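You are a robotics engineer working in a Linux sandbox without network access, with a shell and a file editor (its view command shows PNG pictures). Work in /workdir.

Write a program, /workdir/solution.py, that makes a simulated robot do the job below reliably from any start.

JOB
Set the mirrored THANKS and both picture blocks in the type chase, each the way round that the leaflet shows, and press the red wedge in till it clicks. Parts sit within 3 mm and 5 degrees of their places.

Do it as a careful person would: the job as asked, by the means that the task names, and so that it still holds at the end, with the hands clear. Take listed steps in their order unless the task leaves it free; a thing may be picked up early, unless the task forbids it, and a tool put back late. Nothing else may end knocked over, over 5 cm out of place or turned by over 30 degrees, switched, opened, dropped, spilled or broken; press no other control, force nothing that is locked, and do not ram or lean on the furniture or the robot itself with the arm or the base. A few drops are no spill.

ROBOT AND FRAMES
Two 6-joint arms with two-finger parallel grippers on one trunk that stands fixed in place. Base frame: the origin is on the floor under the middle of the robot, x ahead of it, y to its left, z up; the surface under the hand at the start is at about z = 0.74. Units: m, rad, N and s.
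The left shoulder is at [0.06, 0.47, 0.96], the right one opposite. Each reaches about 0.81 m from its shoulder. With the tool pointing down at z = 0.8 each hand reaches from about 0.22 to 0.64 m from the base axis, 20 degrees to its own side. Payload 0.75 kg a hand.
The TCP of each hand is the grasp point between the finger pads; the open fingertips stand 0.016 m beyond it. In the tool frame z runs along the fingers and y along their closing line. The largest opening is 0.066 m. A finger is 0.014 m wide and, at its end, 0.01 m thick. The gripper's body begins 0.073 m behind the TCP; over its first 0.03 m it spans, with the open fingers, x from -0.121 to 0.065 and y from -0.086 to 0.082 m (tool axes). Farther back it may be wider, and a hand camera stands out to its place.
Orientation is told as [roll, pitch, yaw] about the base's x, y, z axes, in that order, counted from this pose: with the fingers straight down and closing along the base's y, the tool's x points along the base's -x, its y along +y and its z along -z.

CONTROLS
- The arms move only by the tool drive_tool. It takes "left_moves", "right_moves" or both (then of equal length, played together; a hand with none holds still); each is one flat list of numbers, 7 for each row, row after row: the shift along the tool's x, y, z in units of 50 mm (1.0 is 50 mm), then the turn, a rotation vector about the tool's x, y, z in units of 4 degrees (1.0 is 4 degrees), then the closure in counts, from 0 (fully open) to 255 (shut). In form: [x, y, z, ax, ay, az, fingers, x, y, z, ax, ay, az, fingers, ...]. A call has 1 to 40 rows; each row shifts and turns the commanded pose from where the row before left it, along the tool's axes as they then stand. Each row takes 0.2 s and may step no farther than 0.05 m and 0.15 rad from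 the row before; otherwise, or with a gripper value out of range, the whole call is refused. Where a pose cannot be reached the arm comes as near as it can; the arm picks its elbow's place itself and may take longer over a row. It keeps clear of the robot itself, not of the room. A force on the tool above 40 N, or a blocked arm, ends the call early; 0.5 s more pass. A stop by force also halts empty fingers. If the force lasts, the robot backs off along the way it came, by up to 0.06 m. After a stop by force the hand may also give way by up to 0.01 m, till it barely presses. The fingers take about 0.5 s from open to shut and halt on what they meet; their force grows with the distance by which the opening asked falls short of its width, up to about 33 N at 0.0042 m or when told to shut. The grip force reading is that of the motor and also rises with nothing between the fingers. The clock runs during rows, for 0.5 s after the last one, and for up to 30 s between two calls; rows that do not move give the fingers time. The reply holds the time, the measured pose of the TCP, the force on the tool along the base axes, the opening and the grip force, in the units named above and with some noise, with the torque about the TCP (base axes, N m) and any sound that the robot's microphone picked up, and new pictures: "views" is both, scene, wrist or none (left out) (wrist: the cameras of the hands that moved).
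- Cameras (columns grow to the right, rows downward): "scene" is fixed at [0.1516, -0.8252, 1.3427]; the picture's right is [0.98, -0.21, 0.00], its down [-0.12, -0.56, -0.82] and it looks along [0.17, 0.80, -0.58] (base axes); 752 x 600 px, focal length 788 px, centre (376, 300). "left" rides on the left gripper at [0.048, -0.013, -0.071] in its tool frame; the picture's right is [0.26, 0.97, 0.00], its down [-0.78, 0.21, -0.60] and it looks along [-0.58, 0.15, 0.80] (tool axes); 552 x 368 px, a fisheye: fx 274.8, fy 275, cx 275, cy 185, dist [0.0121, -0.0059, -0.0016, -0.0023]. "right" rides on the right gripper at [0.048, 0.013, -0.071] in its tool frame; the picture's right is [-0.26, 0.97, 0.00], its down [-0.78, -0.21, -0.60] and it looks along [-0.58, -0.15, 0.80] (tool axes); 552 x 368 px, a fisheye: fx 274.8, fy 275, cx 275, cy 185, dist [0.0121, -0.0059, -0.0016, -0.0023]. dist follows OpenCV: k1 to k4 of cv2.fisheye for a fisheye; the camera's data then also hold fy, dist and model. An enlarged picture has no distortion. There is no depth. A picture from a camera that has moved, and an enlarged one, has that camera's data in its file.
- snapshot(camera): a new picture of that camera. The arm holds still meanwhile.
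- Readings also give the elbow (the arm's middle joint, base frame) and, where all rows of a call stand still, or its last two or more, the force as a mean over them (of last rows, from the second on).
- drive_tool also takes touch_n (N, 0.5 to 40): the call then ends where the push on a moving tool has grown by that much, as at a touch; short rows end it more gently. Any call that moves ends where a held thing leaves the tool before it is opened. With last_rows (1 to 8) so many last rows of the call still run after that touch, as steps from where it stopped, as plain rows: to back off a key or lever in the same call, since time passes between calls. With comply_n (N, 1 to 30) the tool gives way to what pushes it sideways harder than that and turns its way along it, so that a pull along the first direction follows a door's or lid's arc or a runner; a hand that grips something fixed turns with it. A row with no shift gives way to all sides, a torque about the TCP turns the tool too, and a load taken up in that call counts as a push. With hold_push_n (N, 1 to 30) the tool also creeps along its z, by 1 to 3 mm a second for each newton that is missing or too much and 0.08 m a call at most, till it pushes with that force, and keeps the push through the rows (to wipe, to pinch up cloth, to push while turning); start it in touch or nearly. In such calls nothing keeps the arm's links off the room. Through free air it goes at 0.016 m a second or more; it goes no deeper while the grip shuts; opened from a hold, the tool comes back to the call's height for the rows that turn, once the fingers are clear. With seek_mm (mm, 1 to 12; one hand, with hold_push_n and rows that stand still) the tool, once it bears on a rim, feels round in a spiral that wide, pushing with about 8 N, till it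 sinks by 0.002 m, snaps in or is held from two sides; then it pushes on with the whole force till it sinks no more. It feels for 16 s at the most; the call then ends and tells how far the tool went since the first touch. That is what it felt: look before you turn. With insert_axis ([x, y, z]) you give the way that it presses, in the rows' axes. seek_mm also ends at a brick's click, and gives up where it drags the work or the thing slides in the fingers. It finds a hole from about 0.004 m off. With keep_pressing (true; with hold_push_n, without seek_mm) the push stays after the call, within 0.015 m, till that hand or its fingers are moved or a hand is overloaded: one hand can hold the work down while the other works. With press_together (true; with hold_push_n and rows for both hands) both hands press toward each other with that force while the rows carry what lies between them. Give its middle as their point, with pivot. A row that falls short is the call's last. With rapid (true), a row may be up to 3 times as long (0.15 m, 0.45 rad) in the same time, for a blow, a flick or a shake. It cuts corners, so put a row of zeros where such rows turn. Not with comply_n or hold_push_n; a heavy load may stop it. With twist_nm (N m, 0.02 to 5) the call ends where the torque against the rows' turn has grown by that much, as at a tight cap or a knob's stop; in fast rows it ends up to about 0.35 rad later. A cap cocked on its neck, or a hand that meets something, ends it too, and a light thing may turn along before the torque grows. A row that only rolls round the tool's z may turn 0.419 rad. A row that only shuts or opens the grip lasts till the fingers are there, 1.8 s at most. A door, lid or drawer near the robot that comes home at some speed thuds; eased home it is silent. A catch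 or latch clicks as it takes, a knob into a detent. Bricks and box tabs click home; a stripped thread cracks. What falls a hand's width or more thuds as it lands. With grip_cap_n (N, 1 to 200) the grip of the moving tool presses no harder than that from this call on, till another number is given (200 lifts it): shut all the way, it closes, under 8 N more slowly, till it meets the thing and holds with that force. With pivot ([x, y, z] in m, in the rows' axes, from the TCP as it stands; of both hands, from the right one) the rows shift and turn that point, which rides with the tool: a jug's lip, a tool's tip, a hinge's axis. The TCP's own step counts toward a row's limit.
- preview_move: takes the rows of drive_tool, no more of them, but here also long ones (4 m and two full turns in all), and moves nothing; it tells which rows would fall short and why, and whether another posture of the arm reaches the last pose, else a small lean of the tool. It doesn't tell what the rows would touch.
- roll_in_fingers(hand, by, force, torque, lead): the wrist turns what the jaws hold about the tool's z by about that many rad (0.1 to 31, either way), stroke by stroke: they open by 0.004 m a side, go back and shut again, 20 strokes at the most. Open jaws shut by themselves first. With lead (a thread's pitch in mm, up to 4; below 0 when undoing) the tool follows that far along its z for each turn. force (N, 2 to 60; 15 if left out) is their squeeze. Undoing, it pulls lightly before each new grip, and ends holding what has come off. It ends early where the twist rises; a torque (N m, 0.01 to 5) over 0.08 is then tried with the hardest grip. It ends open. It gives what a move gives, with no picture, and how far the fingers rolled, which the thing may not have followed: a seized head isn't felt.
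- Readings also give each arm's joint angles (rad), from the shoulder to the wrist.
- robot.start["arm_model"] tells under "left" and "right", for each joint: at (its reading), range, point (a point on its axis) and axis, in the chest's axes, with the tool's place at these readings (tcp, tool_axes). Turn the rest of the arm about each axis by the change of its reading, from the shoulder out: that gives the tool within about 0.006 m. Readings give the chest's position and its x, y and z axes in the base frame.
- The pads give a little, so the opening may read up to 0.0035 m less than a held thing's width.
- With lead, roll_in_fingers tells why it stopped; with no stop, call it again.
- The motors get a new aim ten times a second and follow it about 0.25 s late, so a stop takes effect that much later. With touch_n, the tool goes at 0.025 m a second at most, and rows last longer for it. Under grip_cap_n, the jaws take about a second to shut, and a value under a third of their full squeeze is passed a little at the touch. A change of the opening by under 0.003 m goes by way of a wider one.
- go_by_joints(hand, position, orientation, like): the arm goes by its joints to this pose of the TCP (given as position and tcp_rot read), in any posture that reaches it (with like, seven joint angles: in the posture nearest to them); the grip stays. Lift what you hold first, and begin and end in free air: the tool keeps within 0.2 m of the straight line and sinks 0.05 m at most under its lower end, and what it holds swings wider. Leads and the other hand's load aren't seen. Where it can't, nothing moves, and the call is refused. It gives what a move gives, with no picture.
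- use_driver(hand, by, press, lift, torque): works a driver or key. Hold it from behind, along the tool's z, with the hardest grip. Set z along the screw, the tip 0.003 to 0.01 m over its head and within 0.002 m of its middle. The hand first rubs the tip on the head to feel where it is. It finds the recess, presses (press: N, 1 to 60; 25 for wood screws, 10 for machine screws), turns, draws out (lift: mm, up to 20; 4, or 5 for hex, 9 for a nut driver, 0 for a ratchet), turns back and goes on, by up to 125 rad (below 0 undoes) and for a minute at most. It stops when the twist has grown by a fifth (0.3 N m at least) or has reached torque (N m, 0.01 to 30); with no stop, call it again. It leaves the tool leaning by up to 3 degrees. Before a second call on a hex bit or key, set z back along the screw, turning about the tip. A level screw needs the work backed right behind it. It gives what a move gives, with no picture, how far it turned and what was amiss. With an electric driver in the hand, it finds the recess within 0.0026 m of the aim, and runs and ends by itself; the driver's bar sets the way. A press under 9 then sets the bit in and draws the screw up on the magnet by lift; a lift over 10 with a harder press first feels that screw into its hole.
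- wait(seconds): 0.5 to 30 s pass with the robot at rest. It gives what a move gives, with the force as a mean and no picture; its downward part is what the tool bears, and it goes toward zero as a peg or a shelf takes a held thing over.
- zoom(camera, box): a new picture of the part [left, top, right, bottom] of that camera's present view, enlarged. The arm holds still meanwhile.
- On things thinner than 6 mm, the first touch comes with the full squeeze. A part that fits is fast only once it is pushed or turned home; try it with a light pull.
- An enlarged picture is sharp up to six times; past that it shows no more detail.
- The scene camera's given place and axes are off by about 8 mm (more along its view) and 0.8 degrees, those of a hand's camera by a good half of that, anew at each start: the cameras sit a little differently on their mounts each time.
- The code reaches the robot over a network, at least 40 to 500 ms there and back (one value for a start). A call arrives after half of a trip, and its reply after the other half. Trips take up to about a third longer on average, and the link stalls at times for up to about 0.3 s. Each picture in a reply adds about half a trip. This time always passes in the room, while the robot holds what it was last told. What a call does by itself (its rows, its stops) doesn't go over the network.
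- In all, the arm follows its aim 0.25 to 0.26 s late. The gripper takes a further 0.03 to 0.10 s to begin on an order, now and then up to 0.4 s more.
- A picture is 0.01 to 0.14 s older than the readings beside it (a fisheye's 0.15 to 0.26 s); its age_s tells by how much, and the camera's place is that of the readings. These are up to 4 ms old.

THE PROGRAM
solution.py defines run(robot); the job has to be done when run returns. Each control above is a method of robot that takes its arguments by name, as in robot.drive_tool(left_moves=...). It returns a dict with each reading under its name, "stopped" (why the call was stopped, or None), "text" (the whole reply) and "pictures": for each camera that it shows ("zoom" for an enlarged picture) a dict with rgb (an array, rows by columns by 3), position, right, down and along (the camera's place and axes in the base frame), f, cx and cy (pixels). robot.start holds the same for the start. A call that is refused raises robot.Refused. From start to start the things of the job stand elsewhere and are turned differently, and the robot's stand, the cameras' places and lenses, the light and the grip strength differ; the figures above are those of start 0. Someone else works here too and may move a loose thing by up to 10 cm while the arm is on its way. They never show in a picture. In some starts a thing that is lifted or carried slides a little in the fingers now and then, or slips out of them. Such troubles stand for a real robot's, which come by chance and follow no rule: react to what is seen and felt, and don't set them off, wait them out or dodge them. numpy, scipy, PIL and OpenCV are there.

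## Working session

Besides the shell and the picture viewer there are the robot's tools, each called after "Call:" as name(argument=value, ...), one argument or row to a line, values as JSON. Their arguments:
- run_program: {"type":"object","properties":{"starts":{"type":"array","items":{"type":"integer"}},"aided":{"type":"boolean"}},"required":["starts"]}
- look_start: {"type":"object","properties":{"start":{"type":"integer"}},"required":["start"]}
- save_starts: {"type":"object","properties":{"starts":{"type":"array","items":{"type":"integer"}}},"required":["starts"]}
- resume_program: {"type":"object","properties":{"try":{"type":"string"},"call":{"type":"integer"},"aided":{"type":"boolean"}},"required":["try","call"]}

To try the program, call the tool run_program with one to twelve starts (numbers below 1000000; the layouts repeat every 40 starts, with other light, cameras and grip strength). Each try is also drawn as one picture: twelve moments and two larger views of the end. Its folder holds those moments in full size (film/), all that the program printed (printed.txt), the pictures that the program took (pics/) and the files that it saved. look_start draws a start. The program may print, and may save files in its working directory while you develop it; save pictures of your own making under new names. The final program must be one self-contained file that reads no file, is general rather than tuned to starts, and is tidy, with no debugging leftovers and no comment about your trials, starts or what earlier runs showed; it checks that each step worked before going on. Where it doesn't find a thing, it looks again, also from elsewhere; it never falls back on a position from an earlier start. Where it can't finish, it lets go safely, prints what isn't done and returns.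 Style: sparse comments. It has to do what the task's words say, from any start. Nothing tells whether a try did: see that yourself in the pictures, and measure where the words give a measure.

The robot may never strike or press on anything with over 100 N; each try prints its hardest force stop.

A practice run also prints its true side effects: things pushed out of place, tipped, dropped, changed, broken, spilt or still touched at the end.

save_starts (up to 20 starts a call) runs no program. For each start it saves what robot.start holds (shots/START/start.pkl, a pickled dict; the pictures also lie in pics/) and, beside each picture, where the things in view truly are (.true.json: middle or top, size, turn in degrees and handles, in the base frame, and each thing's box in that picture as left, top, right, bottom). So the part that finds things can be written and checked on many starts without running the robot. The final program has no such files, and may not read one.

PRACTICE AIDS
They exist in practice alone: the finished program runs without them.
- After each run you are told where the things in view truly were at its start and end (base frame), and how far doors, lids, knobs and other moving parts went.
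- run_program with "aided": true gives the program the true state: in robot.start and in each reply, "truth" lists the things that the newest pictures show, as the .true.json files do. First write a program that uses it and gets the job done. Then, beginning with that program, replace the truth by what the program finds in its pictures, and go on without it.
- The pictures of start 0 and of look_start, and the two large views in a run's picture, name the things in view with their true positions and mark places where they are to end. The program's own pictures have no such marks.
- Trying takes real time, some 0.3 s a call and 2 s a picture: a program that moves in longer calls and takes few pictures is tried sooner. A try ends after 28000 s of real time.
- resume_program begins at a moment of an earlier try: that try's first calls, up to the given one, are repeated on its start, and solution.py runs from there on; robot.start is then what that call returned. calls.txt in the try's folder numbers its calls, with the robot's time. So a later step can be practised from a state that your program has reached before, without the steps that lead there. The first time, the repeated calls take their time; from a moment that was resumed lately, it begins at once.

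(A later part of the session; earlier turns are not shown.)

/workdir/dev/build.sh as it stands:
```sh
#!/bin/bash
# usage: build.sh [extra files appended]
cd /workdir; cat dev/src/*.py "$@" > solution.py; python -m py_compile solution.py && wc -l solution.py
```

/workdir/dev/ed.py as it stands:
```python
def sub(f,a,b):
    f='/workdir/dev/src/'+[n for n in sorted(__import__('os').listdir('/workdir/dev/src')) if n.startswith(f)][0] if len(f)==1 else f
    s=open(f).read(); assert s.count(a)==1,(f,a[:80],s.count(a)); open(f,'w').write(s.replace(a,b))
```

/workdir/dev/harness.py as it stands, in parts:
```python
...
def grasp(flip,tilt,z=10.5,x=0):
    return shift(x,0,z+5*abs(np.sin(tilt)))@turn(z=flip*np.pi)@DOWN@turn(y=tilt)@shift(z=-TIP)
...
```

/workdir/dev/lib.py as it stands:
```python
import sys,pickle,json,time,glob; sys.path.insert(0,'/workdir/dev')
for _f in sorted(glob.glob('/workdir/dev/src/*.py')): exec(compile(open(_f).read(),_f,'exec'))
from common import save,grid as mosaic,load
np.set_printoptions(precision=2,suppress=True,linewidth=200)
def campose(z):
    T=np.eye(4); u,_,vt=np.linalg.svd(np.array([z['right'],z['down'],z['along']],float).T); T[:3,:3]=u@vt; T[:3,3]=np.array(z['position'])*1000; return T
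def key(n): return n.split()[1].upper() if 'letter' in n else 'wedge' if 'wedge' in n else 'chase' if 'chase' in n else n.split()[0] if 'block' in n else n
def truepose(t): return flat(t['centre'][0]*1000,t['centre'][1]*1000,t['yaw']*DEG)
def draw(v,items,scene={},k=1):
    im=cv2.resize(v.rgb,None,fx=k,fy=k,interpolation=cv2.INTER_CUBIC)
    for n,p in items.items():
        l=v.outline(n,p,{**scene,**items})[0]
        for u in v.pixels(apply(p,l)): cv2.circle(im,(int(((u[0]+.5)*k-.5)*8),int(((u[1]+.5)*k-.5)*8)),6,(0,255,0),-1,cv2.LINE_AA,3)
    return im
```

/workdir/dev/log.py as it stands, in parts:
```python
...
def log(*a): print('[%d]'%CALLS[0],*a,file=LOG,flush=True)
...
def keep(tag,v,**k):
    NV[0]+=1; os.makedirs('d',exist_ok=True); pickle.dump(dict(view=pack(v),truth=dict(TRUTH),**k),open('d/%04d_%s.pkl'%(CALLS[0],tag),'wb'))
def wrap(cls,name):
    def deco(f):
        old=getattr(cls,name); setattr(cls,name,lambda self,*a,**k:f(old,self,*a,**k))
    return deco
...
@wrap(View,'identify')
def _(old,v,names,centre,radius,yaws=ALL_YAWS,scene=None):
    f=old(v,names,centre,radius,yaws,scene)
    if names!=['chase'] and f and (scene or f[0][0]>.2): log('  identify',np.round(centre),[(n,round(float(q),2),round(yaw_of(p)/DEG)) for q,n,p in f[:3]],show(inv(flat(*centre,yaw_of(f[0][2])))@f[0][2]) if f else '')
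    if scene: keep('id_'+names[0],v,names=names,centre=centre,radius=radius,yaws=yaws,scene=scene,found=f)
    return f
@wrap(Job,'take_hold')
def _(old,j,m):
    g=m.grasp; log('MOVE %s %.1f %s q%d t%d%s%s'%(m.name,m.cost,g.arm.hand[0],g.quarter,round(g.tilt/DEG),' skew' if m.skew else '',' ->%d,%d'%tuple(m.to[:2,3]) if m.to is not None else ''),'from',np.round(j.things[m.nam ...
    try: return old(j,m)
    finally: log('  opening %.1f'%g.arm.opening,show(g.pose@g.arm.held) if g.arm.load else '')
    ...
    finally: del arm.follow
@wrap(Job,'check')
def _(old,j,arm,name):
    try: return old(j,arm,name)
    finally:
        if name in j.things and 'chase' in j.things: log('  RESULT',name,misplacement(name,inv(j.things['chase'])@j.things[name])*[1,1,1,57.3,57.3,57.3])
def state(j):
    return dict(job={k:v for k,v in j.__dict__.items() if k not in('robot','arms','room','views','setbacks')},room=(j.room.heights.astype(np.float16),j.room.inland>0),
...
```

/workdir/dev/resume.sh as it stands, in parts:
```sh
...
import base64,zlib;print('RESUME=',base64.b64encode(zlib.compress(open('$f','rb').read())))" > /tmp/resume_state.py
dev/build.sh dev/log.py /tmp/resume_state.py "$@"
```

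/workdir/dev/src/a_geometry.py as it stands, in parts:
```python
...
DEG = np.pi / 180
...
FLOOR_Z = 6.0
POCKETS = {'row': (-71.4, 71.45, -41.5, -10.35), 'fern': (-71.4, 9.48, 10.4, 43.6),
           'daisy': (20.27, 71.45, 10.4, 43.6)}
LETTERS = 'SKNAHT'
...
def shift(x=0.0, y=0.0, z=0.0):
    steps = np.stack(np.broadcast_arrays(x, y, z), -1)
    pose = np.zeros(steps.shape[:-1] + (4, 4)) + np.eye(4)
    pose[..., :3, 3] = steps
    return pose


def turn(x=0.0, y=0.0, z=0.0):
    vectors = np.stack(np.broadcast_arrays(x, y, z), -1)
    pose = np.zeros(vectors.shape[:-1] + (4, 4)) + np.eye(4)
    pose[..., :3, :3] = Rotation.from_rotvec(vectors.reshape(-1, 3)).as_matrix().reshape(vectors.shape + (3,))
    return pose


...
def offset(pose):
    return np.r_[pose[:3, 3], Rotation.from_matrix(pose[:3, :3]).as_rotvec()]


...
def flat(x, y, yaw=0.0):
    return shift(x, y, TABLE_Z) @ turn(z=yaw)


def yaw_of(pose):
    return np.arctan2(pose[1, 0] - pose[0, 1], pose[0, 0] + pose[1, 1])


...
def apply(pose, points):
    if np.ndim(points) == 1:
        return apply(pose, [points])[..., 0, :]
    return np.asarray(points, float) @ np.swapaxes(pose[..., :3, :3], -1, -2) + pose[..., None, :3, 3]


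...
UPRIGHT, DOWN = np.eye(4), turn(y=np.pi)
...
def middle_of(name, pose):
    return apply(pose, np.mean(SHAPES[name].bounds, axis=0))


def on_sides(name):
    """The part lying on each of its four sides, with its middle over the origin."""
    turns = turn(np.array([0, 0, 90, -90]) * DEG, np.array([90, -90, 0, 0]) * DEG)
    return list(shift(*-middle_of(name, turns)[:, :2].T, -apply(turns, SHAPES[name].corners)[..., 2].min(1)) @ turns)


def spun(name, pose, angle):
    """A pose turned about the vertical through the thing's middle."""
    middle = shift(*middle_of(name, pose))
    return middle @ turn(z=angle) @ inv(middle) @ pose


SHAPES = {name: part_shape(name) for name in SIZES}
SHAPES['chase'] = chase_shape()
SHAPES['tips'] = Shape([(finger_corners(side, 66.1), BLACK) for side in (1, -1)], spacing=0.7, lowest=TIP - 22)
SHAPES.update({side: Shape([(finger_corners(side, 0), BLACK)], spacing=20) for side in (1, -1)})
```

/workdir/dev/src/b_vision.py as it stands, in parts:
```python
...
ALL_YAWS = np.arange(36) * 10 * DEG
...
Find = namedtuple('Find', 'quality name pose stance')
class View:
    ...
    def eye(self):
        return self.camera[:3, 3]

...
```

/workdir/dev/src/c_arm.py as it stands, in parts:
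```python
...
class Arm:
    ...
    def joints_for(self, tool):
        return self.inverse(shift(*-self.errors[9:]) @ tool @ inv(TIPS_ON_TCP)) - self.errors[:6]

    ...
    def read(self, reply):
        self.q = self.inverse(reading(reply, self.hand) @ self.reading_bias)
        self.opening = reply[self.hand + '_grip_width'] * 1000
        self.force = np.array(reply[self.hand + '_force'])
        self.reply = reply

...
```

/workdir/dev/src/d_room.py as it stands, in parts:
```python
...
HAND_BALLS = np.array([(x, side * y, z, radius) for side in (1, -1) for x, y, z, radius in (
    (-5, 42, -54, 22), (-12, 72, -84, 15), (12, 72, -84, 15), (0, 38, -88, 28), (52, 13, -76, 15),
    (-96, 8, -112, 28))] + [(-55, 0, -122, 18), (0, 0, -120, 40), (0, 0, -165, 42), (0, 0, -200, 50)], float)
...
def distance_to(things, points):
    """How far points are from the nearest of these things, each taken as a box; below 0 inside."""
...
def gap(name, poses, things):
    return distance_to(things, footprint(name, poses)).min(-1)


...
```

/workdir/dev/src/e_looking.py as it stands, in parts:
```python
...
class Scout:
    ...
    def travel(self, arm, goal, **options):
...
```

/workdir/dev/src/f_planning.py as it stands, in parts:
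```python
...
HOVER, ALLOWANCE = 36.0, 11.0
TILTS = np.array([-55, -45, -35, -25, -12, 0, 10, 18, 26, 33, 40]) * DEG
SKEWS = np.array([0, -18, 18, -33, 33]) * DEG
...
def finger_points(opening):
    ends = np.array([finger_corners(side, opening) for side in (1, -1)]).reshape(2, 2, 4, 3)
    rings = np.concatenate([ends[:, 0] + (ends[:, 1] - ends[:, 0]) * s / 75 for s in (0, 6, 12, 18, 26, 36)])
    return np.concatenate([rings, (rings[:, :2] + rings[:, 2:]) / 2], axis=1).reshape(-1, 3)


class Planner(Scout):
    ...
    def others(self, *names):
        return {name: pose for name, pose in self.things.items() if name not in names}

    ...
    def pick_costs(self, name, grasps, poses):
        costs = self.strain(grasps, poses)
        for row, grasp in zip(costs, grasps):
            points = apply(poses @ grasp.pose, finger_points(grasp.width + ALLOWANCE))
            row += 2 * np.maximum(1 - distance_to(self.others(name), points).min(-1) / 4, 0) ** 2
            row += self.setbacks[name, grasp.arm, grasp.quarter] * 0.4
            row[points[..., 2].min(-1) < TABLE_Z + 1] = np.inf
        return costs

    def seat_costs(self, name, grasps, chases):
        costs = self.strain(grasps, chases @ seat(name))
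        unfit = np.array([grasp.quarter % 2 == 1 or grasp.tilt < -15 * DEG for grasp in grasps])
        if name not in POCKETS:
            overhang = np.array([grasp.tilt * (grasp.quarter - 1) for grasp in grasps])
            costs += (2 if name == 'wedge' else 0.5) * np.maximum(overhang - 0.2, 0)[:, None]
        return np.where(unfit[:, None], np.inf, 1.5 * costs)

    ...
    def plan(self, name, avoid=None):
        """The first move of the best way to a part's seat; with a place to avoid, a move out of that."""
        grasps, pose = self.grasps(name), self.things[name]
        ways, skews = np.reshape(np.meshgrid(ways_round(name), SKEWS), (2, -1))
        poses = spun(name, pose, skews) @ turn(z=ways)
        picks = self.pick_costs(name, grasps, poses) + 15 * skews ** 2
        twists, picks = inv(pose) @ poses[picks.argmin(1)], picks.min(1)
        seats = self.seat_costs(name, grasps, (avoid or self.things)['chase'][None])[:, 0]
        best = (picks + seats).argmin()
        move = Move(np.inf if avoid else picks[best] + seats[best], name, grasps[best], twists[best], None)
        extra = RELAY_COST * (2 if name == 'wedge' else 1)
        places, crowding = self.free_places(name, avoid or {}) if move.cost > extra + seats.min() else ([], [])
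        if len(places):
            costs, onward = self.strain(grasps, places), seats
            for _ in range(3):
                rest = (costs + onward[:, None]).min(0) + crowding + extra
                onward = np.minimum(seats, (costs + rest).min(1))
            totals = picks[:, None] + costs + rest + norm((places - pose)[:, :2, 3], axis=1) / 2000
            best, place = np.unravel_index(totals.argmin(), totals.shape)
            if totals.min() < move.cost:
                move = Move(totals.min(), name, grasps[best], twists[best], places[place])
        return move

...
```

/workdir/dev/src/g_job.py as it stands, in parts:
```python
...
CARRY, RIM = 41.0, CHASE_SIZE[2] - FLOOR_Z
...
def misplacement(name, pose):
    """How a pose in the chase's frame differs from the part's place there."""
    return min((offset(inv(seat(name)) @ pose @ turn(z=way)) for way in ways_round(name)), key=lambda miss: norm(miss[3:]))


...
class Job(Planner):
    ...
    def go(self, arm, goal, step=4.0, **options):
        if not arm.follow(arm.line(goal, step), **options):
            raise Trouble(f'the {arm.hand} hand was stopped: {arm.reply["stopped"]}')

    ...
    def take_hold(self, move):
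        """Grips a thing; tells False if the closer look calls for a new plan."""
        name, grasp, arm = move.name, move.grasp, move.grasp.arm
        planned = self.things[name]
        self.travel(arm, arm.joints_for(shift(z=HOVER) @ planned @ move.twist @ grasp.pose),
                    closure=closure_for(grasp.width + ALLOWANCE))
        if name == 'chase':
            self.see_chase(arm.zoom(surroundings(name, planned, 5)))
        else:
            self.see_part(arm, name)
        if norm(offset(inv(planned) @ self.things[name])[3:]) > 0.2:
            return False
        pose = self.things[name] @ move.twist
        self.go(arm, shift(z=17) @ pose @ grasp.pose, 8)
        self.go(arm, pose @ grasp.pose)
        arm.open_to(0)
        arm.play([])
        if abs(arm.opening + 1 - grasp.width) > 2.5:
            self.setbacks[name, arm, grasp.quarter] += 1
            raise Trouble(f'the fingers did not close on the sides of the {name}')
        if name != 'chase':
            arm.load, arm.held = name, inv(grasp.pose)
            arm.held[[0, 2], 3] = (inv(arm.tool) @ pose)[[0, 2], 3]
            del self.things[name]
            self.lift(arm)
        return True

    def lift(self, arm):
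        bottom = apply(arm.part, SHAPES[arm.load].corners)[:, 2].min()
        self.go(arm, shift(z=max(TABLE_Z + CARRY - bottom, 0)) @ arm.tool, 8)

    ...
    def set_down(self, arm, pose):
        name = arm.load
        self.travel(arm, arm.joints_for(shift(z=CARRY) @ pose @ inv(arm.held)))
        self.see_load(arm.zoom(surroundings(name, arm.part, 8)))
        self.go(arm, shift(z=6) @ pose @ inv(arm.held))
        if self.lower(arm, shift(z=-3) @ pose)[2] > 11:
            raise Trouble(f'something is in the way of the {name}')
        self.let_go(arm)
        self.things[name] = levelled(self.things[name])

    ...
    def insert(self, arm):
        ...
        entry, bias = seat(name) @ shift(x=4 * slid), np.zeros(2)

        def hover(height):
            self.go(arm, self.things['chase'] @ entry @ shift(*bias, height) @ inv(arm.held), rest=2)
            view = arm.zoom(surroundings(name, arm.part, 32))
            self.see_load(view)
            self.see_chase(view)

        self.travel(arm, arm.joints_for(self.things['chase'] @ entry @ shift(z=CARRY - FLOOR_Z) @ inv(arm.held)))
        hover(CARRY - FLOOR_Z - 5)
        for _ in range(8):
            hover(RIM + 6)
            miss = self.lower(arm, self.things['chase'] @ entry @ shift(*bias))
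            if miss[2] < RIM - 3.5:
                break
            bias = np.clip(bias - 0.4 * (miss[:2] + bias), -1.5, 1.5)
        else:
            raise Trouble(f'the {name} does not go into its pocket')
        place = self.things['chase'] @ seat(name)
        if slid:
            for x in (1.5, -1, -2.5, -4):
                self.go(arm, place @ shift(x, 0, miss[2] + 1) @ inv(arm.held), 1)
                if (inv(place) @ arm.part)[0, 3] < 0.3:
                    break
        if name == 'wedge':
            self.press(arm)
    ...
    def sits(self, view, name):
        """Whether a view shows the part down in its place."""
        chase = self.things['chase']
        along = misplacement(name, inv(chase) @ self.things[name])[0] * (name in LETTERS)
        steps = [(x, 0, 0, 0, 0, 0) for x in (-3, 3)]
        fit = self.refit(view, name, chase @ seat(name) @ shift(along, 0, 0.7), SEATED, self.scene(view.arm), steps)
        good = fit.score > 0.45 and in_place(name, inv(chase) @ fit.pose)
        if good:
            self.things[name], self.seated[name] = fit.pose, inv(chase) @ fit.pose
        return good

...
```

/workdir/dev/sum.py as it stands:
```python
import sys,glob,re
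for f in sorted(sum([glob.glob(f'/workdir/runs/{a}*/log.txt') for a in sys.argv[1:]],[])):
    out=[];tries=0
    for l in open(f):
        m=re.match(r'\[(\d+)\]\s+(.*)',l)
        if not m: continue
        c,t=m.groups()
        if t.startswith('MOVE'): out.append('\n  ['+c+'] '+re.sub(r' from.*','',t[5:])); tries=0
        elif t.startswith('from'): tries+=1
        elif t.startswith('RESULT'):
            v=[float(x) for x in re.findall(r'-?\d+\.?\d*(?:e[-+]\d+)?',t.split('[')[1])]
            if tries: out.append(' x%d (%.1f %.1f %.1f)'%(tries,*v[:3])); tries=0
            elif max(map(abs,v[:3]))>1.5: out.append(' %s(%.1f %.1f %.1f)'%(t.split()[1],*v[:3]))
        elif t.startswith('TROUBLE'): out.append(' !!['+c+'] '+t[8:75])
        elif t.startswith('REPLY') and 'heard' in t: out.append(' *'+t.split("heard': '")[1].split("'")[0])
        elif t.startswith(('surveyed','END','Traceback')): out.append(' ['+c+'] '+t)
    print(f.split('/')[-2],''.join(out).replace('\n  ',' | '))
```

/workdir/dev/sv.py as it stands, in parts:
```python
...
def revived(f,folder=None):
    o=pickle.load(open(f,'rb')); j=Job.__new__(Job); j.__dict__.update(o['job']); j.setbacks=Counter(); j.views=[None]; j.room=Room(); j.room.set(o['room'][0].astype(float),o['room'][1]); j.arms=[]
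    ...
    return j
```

View /workdir/v/m.png

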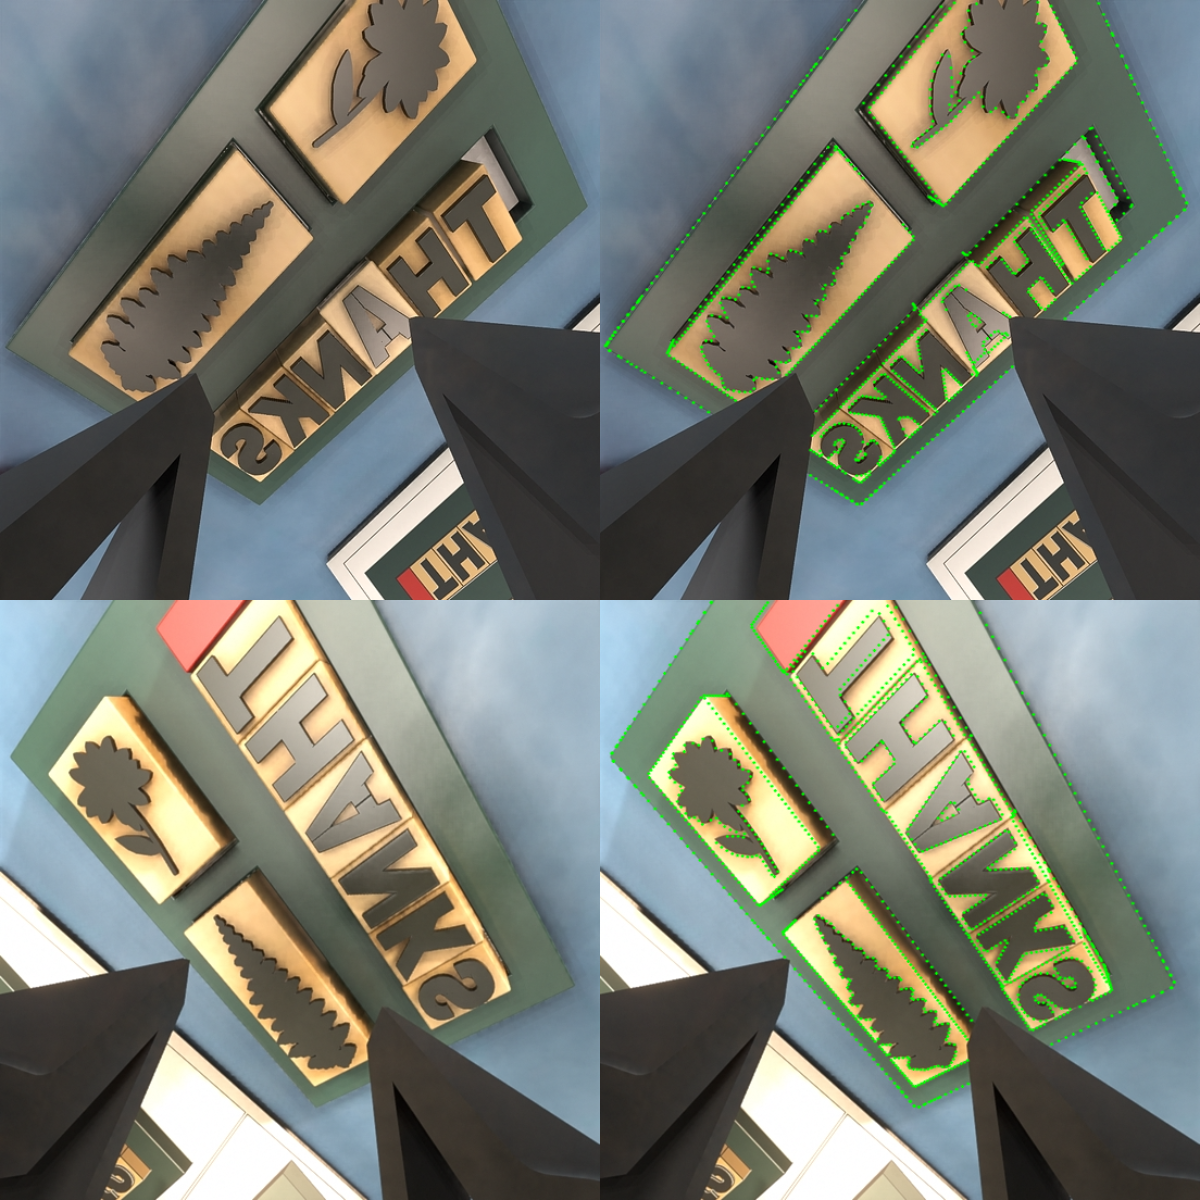

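```bash
cd /workdir; cat > /tmp/e3.py <<'E'
exec(open('dev/ed.py').read())
sub('a','''def spun(name, pose, angle):
    """A pose turned about the vertical through the thing's middle."""
    middle = shift(*middle_of(name, pose))
    return middle @ turn(z=angle) @ inv(middle) @ pose
''','''def spun(name, pose, angle):
    """A pose turned about the vertical through the thing's middle."""
    middle = shift(*middle_of(name, pose))
    return middle @ turn(z=angle) @ inv(middle) @ pose


def squared(name, pose):
    """The nearest pose in which the thing doesn't lean."""
    ground, level = turn(z=yaw_of(pose)), np.eye(4)
    level[:3, :3] = Rotation.create_group('O').as_matrix()[np.argmax(np.einsum(
        'ijk,jk', Rotation.create_group('O').as_matrix(), (inv(ground) @ pose)[:3, :3]))]
    return shift(*middle_of(name, pose) - middle_of(name, ground @ level)) @ ground @ level
''')
sub('a','''    ground, level = turn(z=yaw_of(pose)), np.eye(4)
    level[:3, :3] = Rotation.create_group('O').as_matrix()[np.argmax(np.einsum(
        'ijk,jk', Rotation.create_group('O').as_matrix(), (inv(ground) @ pose)[:3, :3]))]
    return shift(*middle_of(name, pose) - middle_of(name, ground @ level)) @ ground @ level
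''','''    level = max(turn(z=yaw_of(pose)) @ [UPRIGHT, *on_sides(name)], key=lambda way: way[2, :3] @ pose[2, :3])
    return shift(*middle_of(name, pose) - middle_of(name, level)) @ level
''')
sub('f','''poses = spun(name, pose, skews) @''','''poses = spun(name, squared(name, pose), skews) @''')
sub('g','''            del self.things[name]
            self.lift(arm)
        return True
''','''            del self.things[name]
        return True
''')
sub('g','''        bottom = apply(arm.part, SHAPES[arm.load].corners)[:, 2].min()
''','''        """Raises the load; one in the row is first eased off its neighbour, which it would drag along."""
        chase, bottom = self.things['chase'], apply(arm.part, SHAPES[arm.load].corners)[:, 2].min()
        if arm.load in LETTERS and 'wedge' not in self.seated and gap(arm.load, arm.part, {'chase': chase}) < -5:
            self.go(arm, shift(*2.5 * chase[:3, 0]) @ arm.tool, 1)
''')
sub('g','''        name = arm.load
        self.travel(arm, arm.joints_for(shift(z=CARRY) @ pose''','''        name = arm.load
        self.lift(arm)
        self.travel(arm, arm.joints_for(shift(z=CARRY) @ pose''')
sub('g','''        self.lift(arm)
        places, crowding''','''        places, crowding''')
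sub('g','''        self.travel(arm, arm.joints_for(self.things['chase'] @ entry @ shift(z=CARRY - FLOOR_Z) @ inv(arm.held)))
        hover(CARRY - FLOOR_Z - 5)
        for _ in range(8):
            hover(RIM + 6)
            miss''','''        miss = misplacement(name, inv(self.things['chase']) @ arm.part)
        if norm(miss[:2]) > 6 or norm(miss[3:]) > 0.2:
            self.lift(arm)
            self.travel(arm, arm.joints_for(self.things['chase'] @ entry @ shift(z=CARRY - FLOOR_Z) @ inv(arm.held)))
            hover(CARRY - FLOOR_Z - 5)
            hover(RIM + 6)
        for _ in range(8):
            miss''')
sub('g','''(miss[:2] + bias), -1.5, 1.5)
''','''(miss[:2] + bias), -1.5, 1.5)
            hover(RIM + 6)
''')
sub('g','fit.score > 0.45 and in_place','fit.score > 0.36 and in_place')
# dev log
L='dev/log.py'
sub(L,'''def _(old,v,names,centre,radius,yaws=ALL_YAWS,scene=None):
    f=old(v,names,centre,radius,yaws,scene)
''','''def _(old,v,guesses,centre,radius,yaws=ALL_YAWS,scene=None):
    f=[tuple(o) for o in old(v,guesses,centre,radius,yaws,scene)]; names=list(dict(guesses))
''')
sub(L,'''round(yaw_of(p)/DEG)) for q,n,p in f[:3]]''','''round(yaw_of(p)/DEG),*(['tipped'] if p[2,2]<.5 else [])) for q,n,p,_ in f[:3]]''')
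sub(L,'''names=names,centre=centre,radius=radius,yaws=yaws,scene=scene,found=f)
    return f''','''guesses=guesses,centre=centre,radius=radius,yaws=yaws,scene=scene,found=f)
    return [Find(*o) for o in f]''')
sub(L,"""    if scene: keep(""","""    if scene or (len(guesses)>len(names) and f): keep(""")
sub(L,"""' skew' if m.skew else ''""","""' skew%d'%(np.arcsin(np.sin(yaw_of(m.twist)))/DEG) if abs(np.sin(yaw_of(m.twist)))>.1 else ''""")
sub(L,'''@wrap(Job,'check')
def _(old,j,arm,name):
    try: return old(j,arm,name)
    finally:
        if name in j.things and 'chase' in j.things: log('  RESULT',name,misplacement(name,inv(j.things['chase'])@j.things[name])*[1,1,1,57.3,57.3,57.3])
''','''@wrap(Job,'sits')
def _(old,j,view,name):
    o=old(j,view,name); log('  RESULT',name,misplacement(name,inv(j.things['chase'])@j.things[name])*[1,1,1,57.3,57.3,57.3],'ok' if o else 'BAD'); return o
''')
sub('dev/sum.py','''            if tries: out.append(' x%d (%.1f %.1f %.1f)'%(tries,*v[:3])); tries=0
            elif max(map(abs,v[:3]))>1.5: out.append(' %s(%.1f %.1f %.1f)'%(t.split()[1],*v[:3]))''','''            if tries>1: out.append(' x%d'%tries)
            tries=0
            if 'BAD' in t or abs(v[0])>1.9: out.append(' %s%s(%.1f)'%('BAD'*('BAD' in t),t.split()[1],v[0]))''')
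sub('dev/sum.py',"""out.append('\\n  ['+c+'] '+re.sub(r' from.*','',t[5:])); tries=0""","""w=re.sub(r' from.*','',t[5:]).split(); out.append('\\n  '+(w[0] if float(w[1])<1.3 else ' '.join(w[:5]))+('>' if '->' in t else '')); tries=0""")
E
python /tmp/e3.py; dev/build.sh dev/log.py; cat > dev/c6.py <<'E'
exec(open('/workdir/dev/sv.py').read())
j=revived('runs/025_start12/s/0197.pkl')
def sh(m): print(m.name,round(m.cost,1),m.grasp.arm.hand,m.grasp.quarter,round(m.grasp.tilt/DEG),offset(m.twist)*[1,1,1,57,57,57],None if m.to is None else offset(m.to)*[1,1,1,57,57,57])
t=time.time(); sh(j.plan('H')); print(time.time()-t)
for n in('T','wedge','fern'):
  for k,s in enumerate(on_sides(n)):
    for yaw in(0,1.2,2.5):
        j.things[n]=flat(330,50,yaw)@s; sh(j.plan(n))
  del j.things[n]
E
python dev/c6.py
```

```text
1575 solution.py
H 8.6 left 0 40 [  0.    -0.     0.     0.     0.   -32.83] None
0.5919411182403564
T 10.6 left 2 40 [  0.    -6.26   1.86 -32.83   0.     0.  ] [345.  20. 740.   0.   0.   0.]
T 5.6 left 2 40 [ 0.  0.  0. -0.  0.  0.] [345.  20. 740.   0.   0.   0.]
T 5.6 left 2 40 [ 0.  0.  0. -0.  0.  0.] [345.  20. 740.   0.   0.   0.]
T 3.9 left 0 40 [0. 0. 0. 0. 0. 0.] None
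T 7.2 right 0 40 [ 0.    3.55  0.56 17.91  0.    0.  ] [345.   -50.   740.     0.     0.   149.23]
T 7.2 right 0 40 [  0.    -3.55   0.56 -17.91   0.    -0.  ] [345.   -50.   740.     0.     0.   149.23]
T 4.8 right 1 40 [0. 0. 0. 0. 0. 0.] [345.    20.   740.     0.     0.    89.54]
T 9.9 right 1 40 [  6.26   0.     1.86   0.   -32.83  -0.  ] [345.    20.   740.     0.     0.    89.54]
T 4.8 left 1 40 [0. 0. 0. 0. 0. 0.] [345.    20.   740.     0.     0.    89.54]
T 4.9 left 3 40 [0. 0. 0. 0. 0. 0.] [ 345.    -50.    740.     -0.     -0.   -119.38]
T 4.9 left 3 40 [ 0.  0. -0.  0. -0.  0.] [ 345.    -50.    740.     -0.     -0.   -119.38]
T 6.3 right 3 40 [-3.55  0.    0.56  0.   17.91 -0.  ] [345.    20.   740.     0.     0.    29.85]
wedge inf right 0 -55 [0. 0. 0. 0. 0. 0.] None
wedge inf right 0 -55 [ 0.  0. -0. -0.  0.  0.] None
wedge inf right 0 -55 [  0.    -5.64   1.67 -32.83   0.     0.  ] None
wedge inf right 0 -55 [  0.     0.     0.     0.     0.   179.07] None
wedge inf right 0 -55 [  0.     3.2    0.51   0.   -28.01 176.87] None
wedge inf right 0 -55 [  0.    -3.2    0.51  -0.    28.01 176.87] None
wedge 6.1 right 1 40 [0. 0. 0. 0. 0. 0.] [345.    20.   740.     0.     0.    89.54]
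wedge 11.1 right 1 40 [  5.64   0.     1.67   0.   -32.83  -0.  ] [345.    20.   740.     0.     0.    89.54]
wedge 6.0 left 1 40 [0. 0. 0. 0. 0. 0.] [345.    20.   740.     0.     0.    89.54]
wedge 6.0 left 1 40 [  0.     0.     0.     0.     0.   179.07] [345.    20.   740.     0.     0.    89.54]
wedge 6.0 left 1 40 [  0.     0.     0.    -0.     0.   179.07] [345.    20.   740.     0.     0.    89.54]
wedge 7.5 right 1 40 [ -3.2    0.     0.51  28.01   0.   176.87] [345.    20.   740.     0.     0.    89.54]
fern 5.2 left 2 40 [  0.    -3.55   0.56 -17.91   0.     0.  ] [380.    55.   740.     0.     0.    29.85]
fern 2.3 left 2 33 [ 0.  0.  0. -0.  0.  0.] [380.    55.   740.     0.     0.    29.85]
fern 2.3 left 2 33 [ 0.  0.  0. -0.  0.  0.] [380.    55.   740.     0.     0.    29.85]
fern 2.3 right 0 26 [0. 0. 0. 0. 0. 0.] None
fern 3.6 right 0 26 [ 0.    3.55  0.56 17.91  0.    0.  ] None
fern 3.8 right 0 26 [  0.    -3.55   0.56 -17.91   0.    -0.  ] None
fern inf right 0 -55 [0. 0. 0. 0. 0. 0.] None
fern inf right 0 -55 [0. 0. 0. 0. 0. 0.] None
fern inf right 0 -55 [0. 0. 0. 0. 0. 0.] None
fern inf right 0 -55 [0. 0. 0. 0. 0. 0.] None
fern inf right 0 -55 [ 0.  0. -0.  0. -0.  0.] None
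fern inf right 0 -55 [ 0.  0. -0.  0. -0.  0.] None
```

```bash
cd /workdir; cat > /tmp/e4.py <<'E'
exec(open('dev/ed.py').read())
sub('f','26, 33, 40])','26, 33, 39, 44])')
sub('f','''        if name not in POCKETS:
            overhang''','''        costs += np.array([[grasp.tilt > 35 * DEG] for grasp in grasps])
        if name not in POCKETS:
            overhang''')
sub('f','''            points = apply(poses @ grasp.pose, finger_points(grasp.width + ALLOWANCE))
            row += 2 * np.maximum(1 - distance_to(self.others(name), points).min(-1) / 4, 0) ** 2
''','''            points = apply(poses @ grasp.pose, finger_points(grasp.width + ALLOWANCE))
            hand = distance_to(self.others(name), apply(poses @ grasp.pose, HAND_BALLS[:, :3])) - HAND_BALLS[:, 3]
            room = np.minimum(distance_to(self.others(name), points).min(-1), hand.min(-1))
            row += 2 * np.maximum(1 - room / 4, 0) ** 2
''')
E
python /tmp/e4.py; dev/build.sh dev/log.py; python dev/c6.py | sed -n '1,2p;15,20p'
```

```text
1578 solution.py
H 9.2 left 3 39 [ 0.   -0.    0.    0.    0.   32.83] [ 345.    -50.    740.     -0.     -0.   -119.38]
0.6474082469940186
wedge 19.7 left 0 44 [  0.    -3.2    0.51  -0.    28.01 176.87] None
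wedge 6.5 left 0 44 [  0.     0.    -0.     0.     0.   179.07] None
wedge 6.5 left 0 44 [  0.     0.     0.     0.     0.   179.07] None
wedge 6.5 left 0 44 [0. 0. 0. 0. 0. 0.] None
wedge 9.6 right 0 44 [ 0.    3.2   0.51 17.91  0.    0.  ] [345.    20.   740.     0.     0.   179.07]
wedge 9.9 right 0 44 [  0.    -3.2    0.51 -17.91   0.    -0.  ] [345.    20.   740.     0.     0.   179.07]
```

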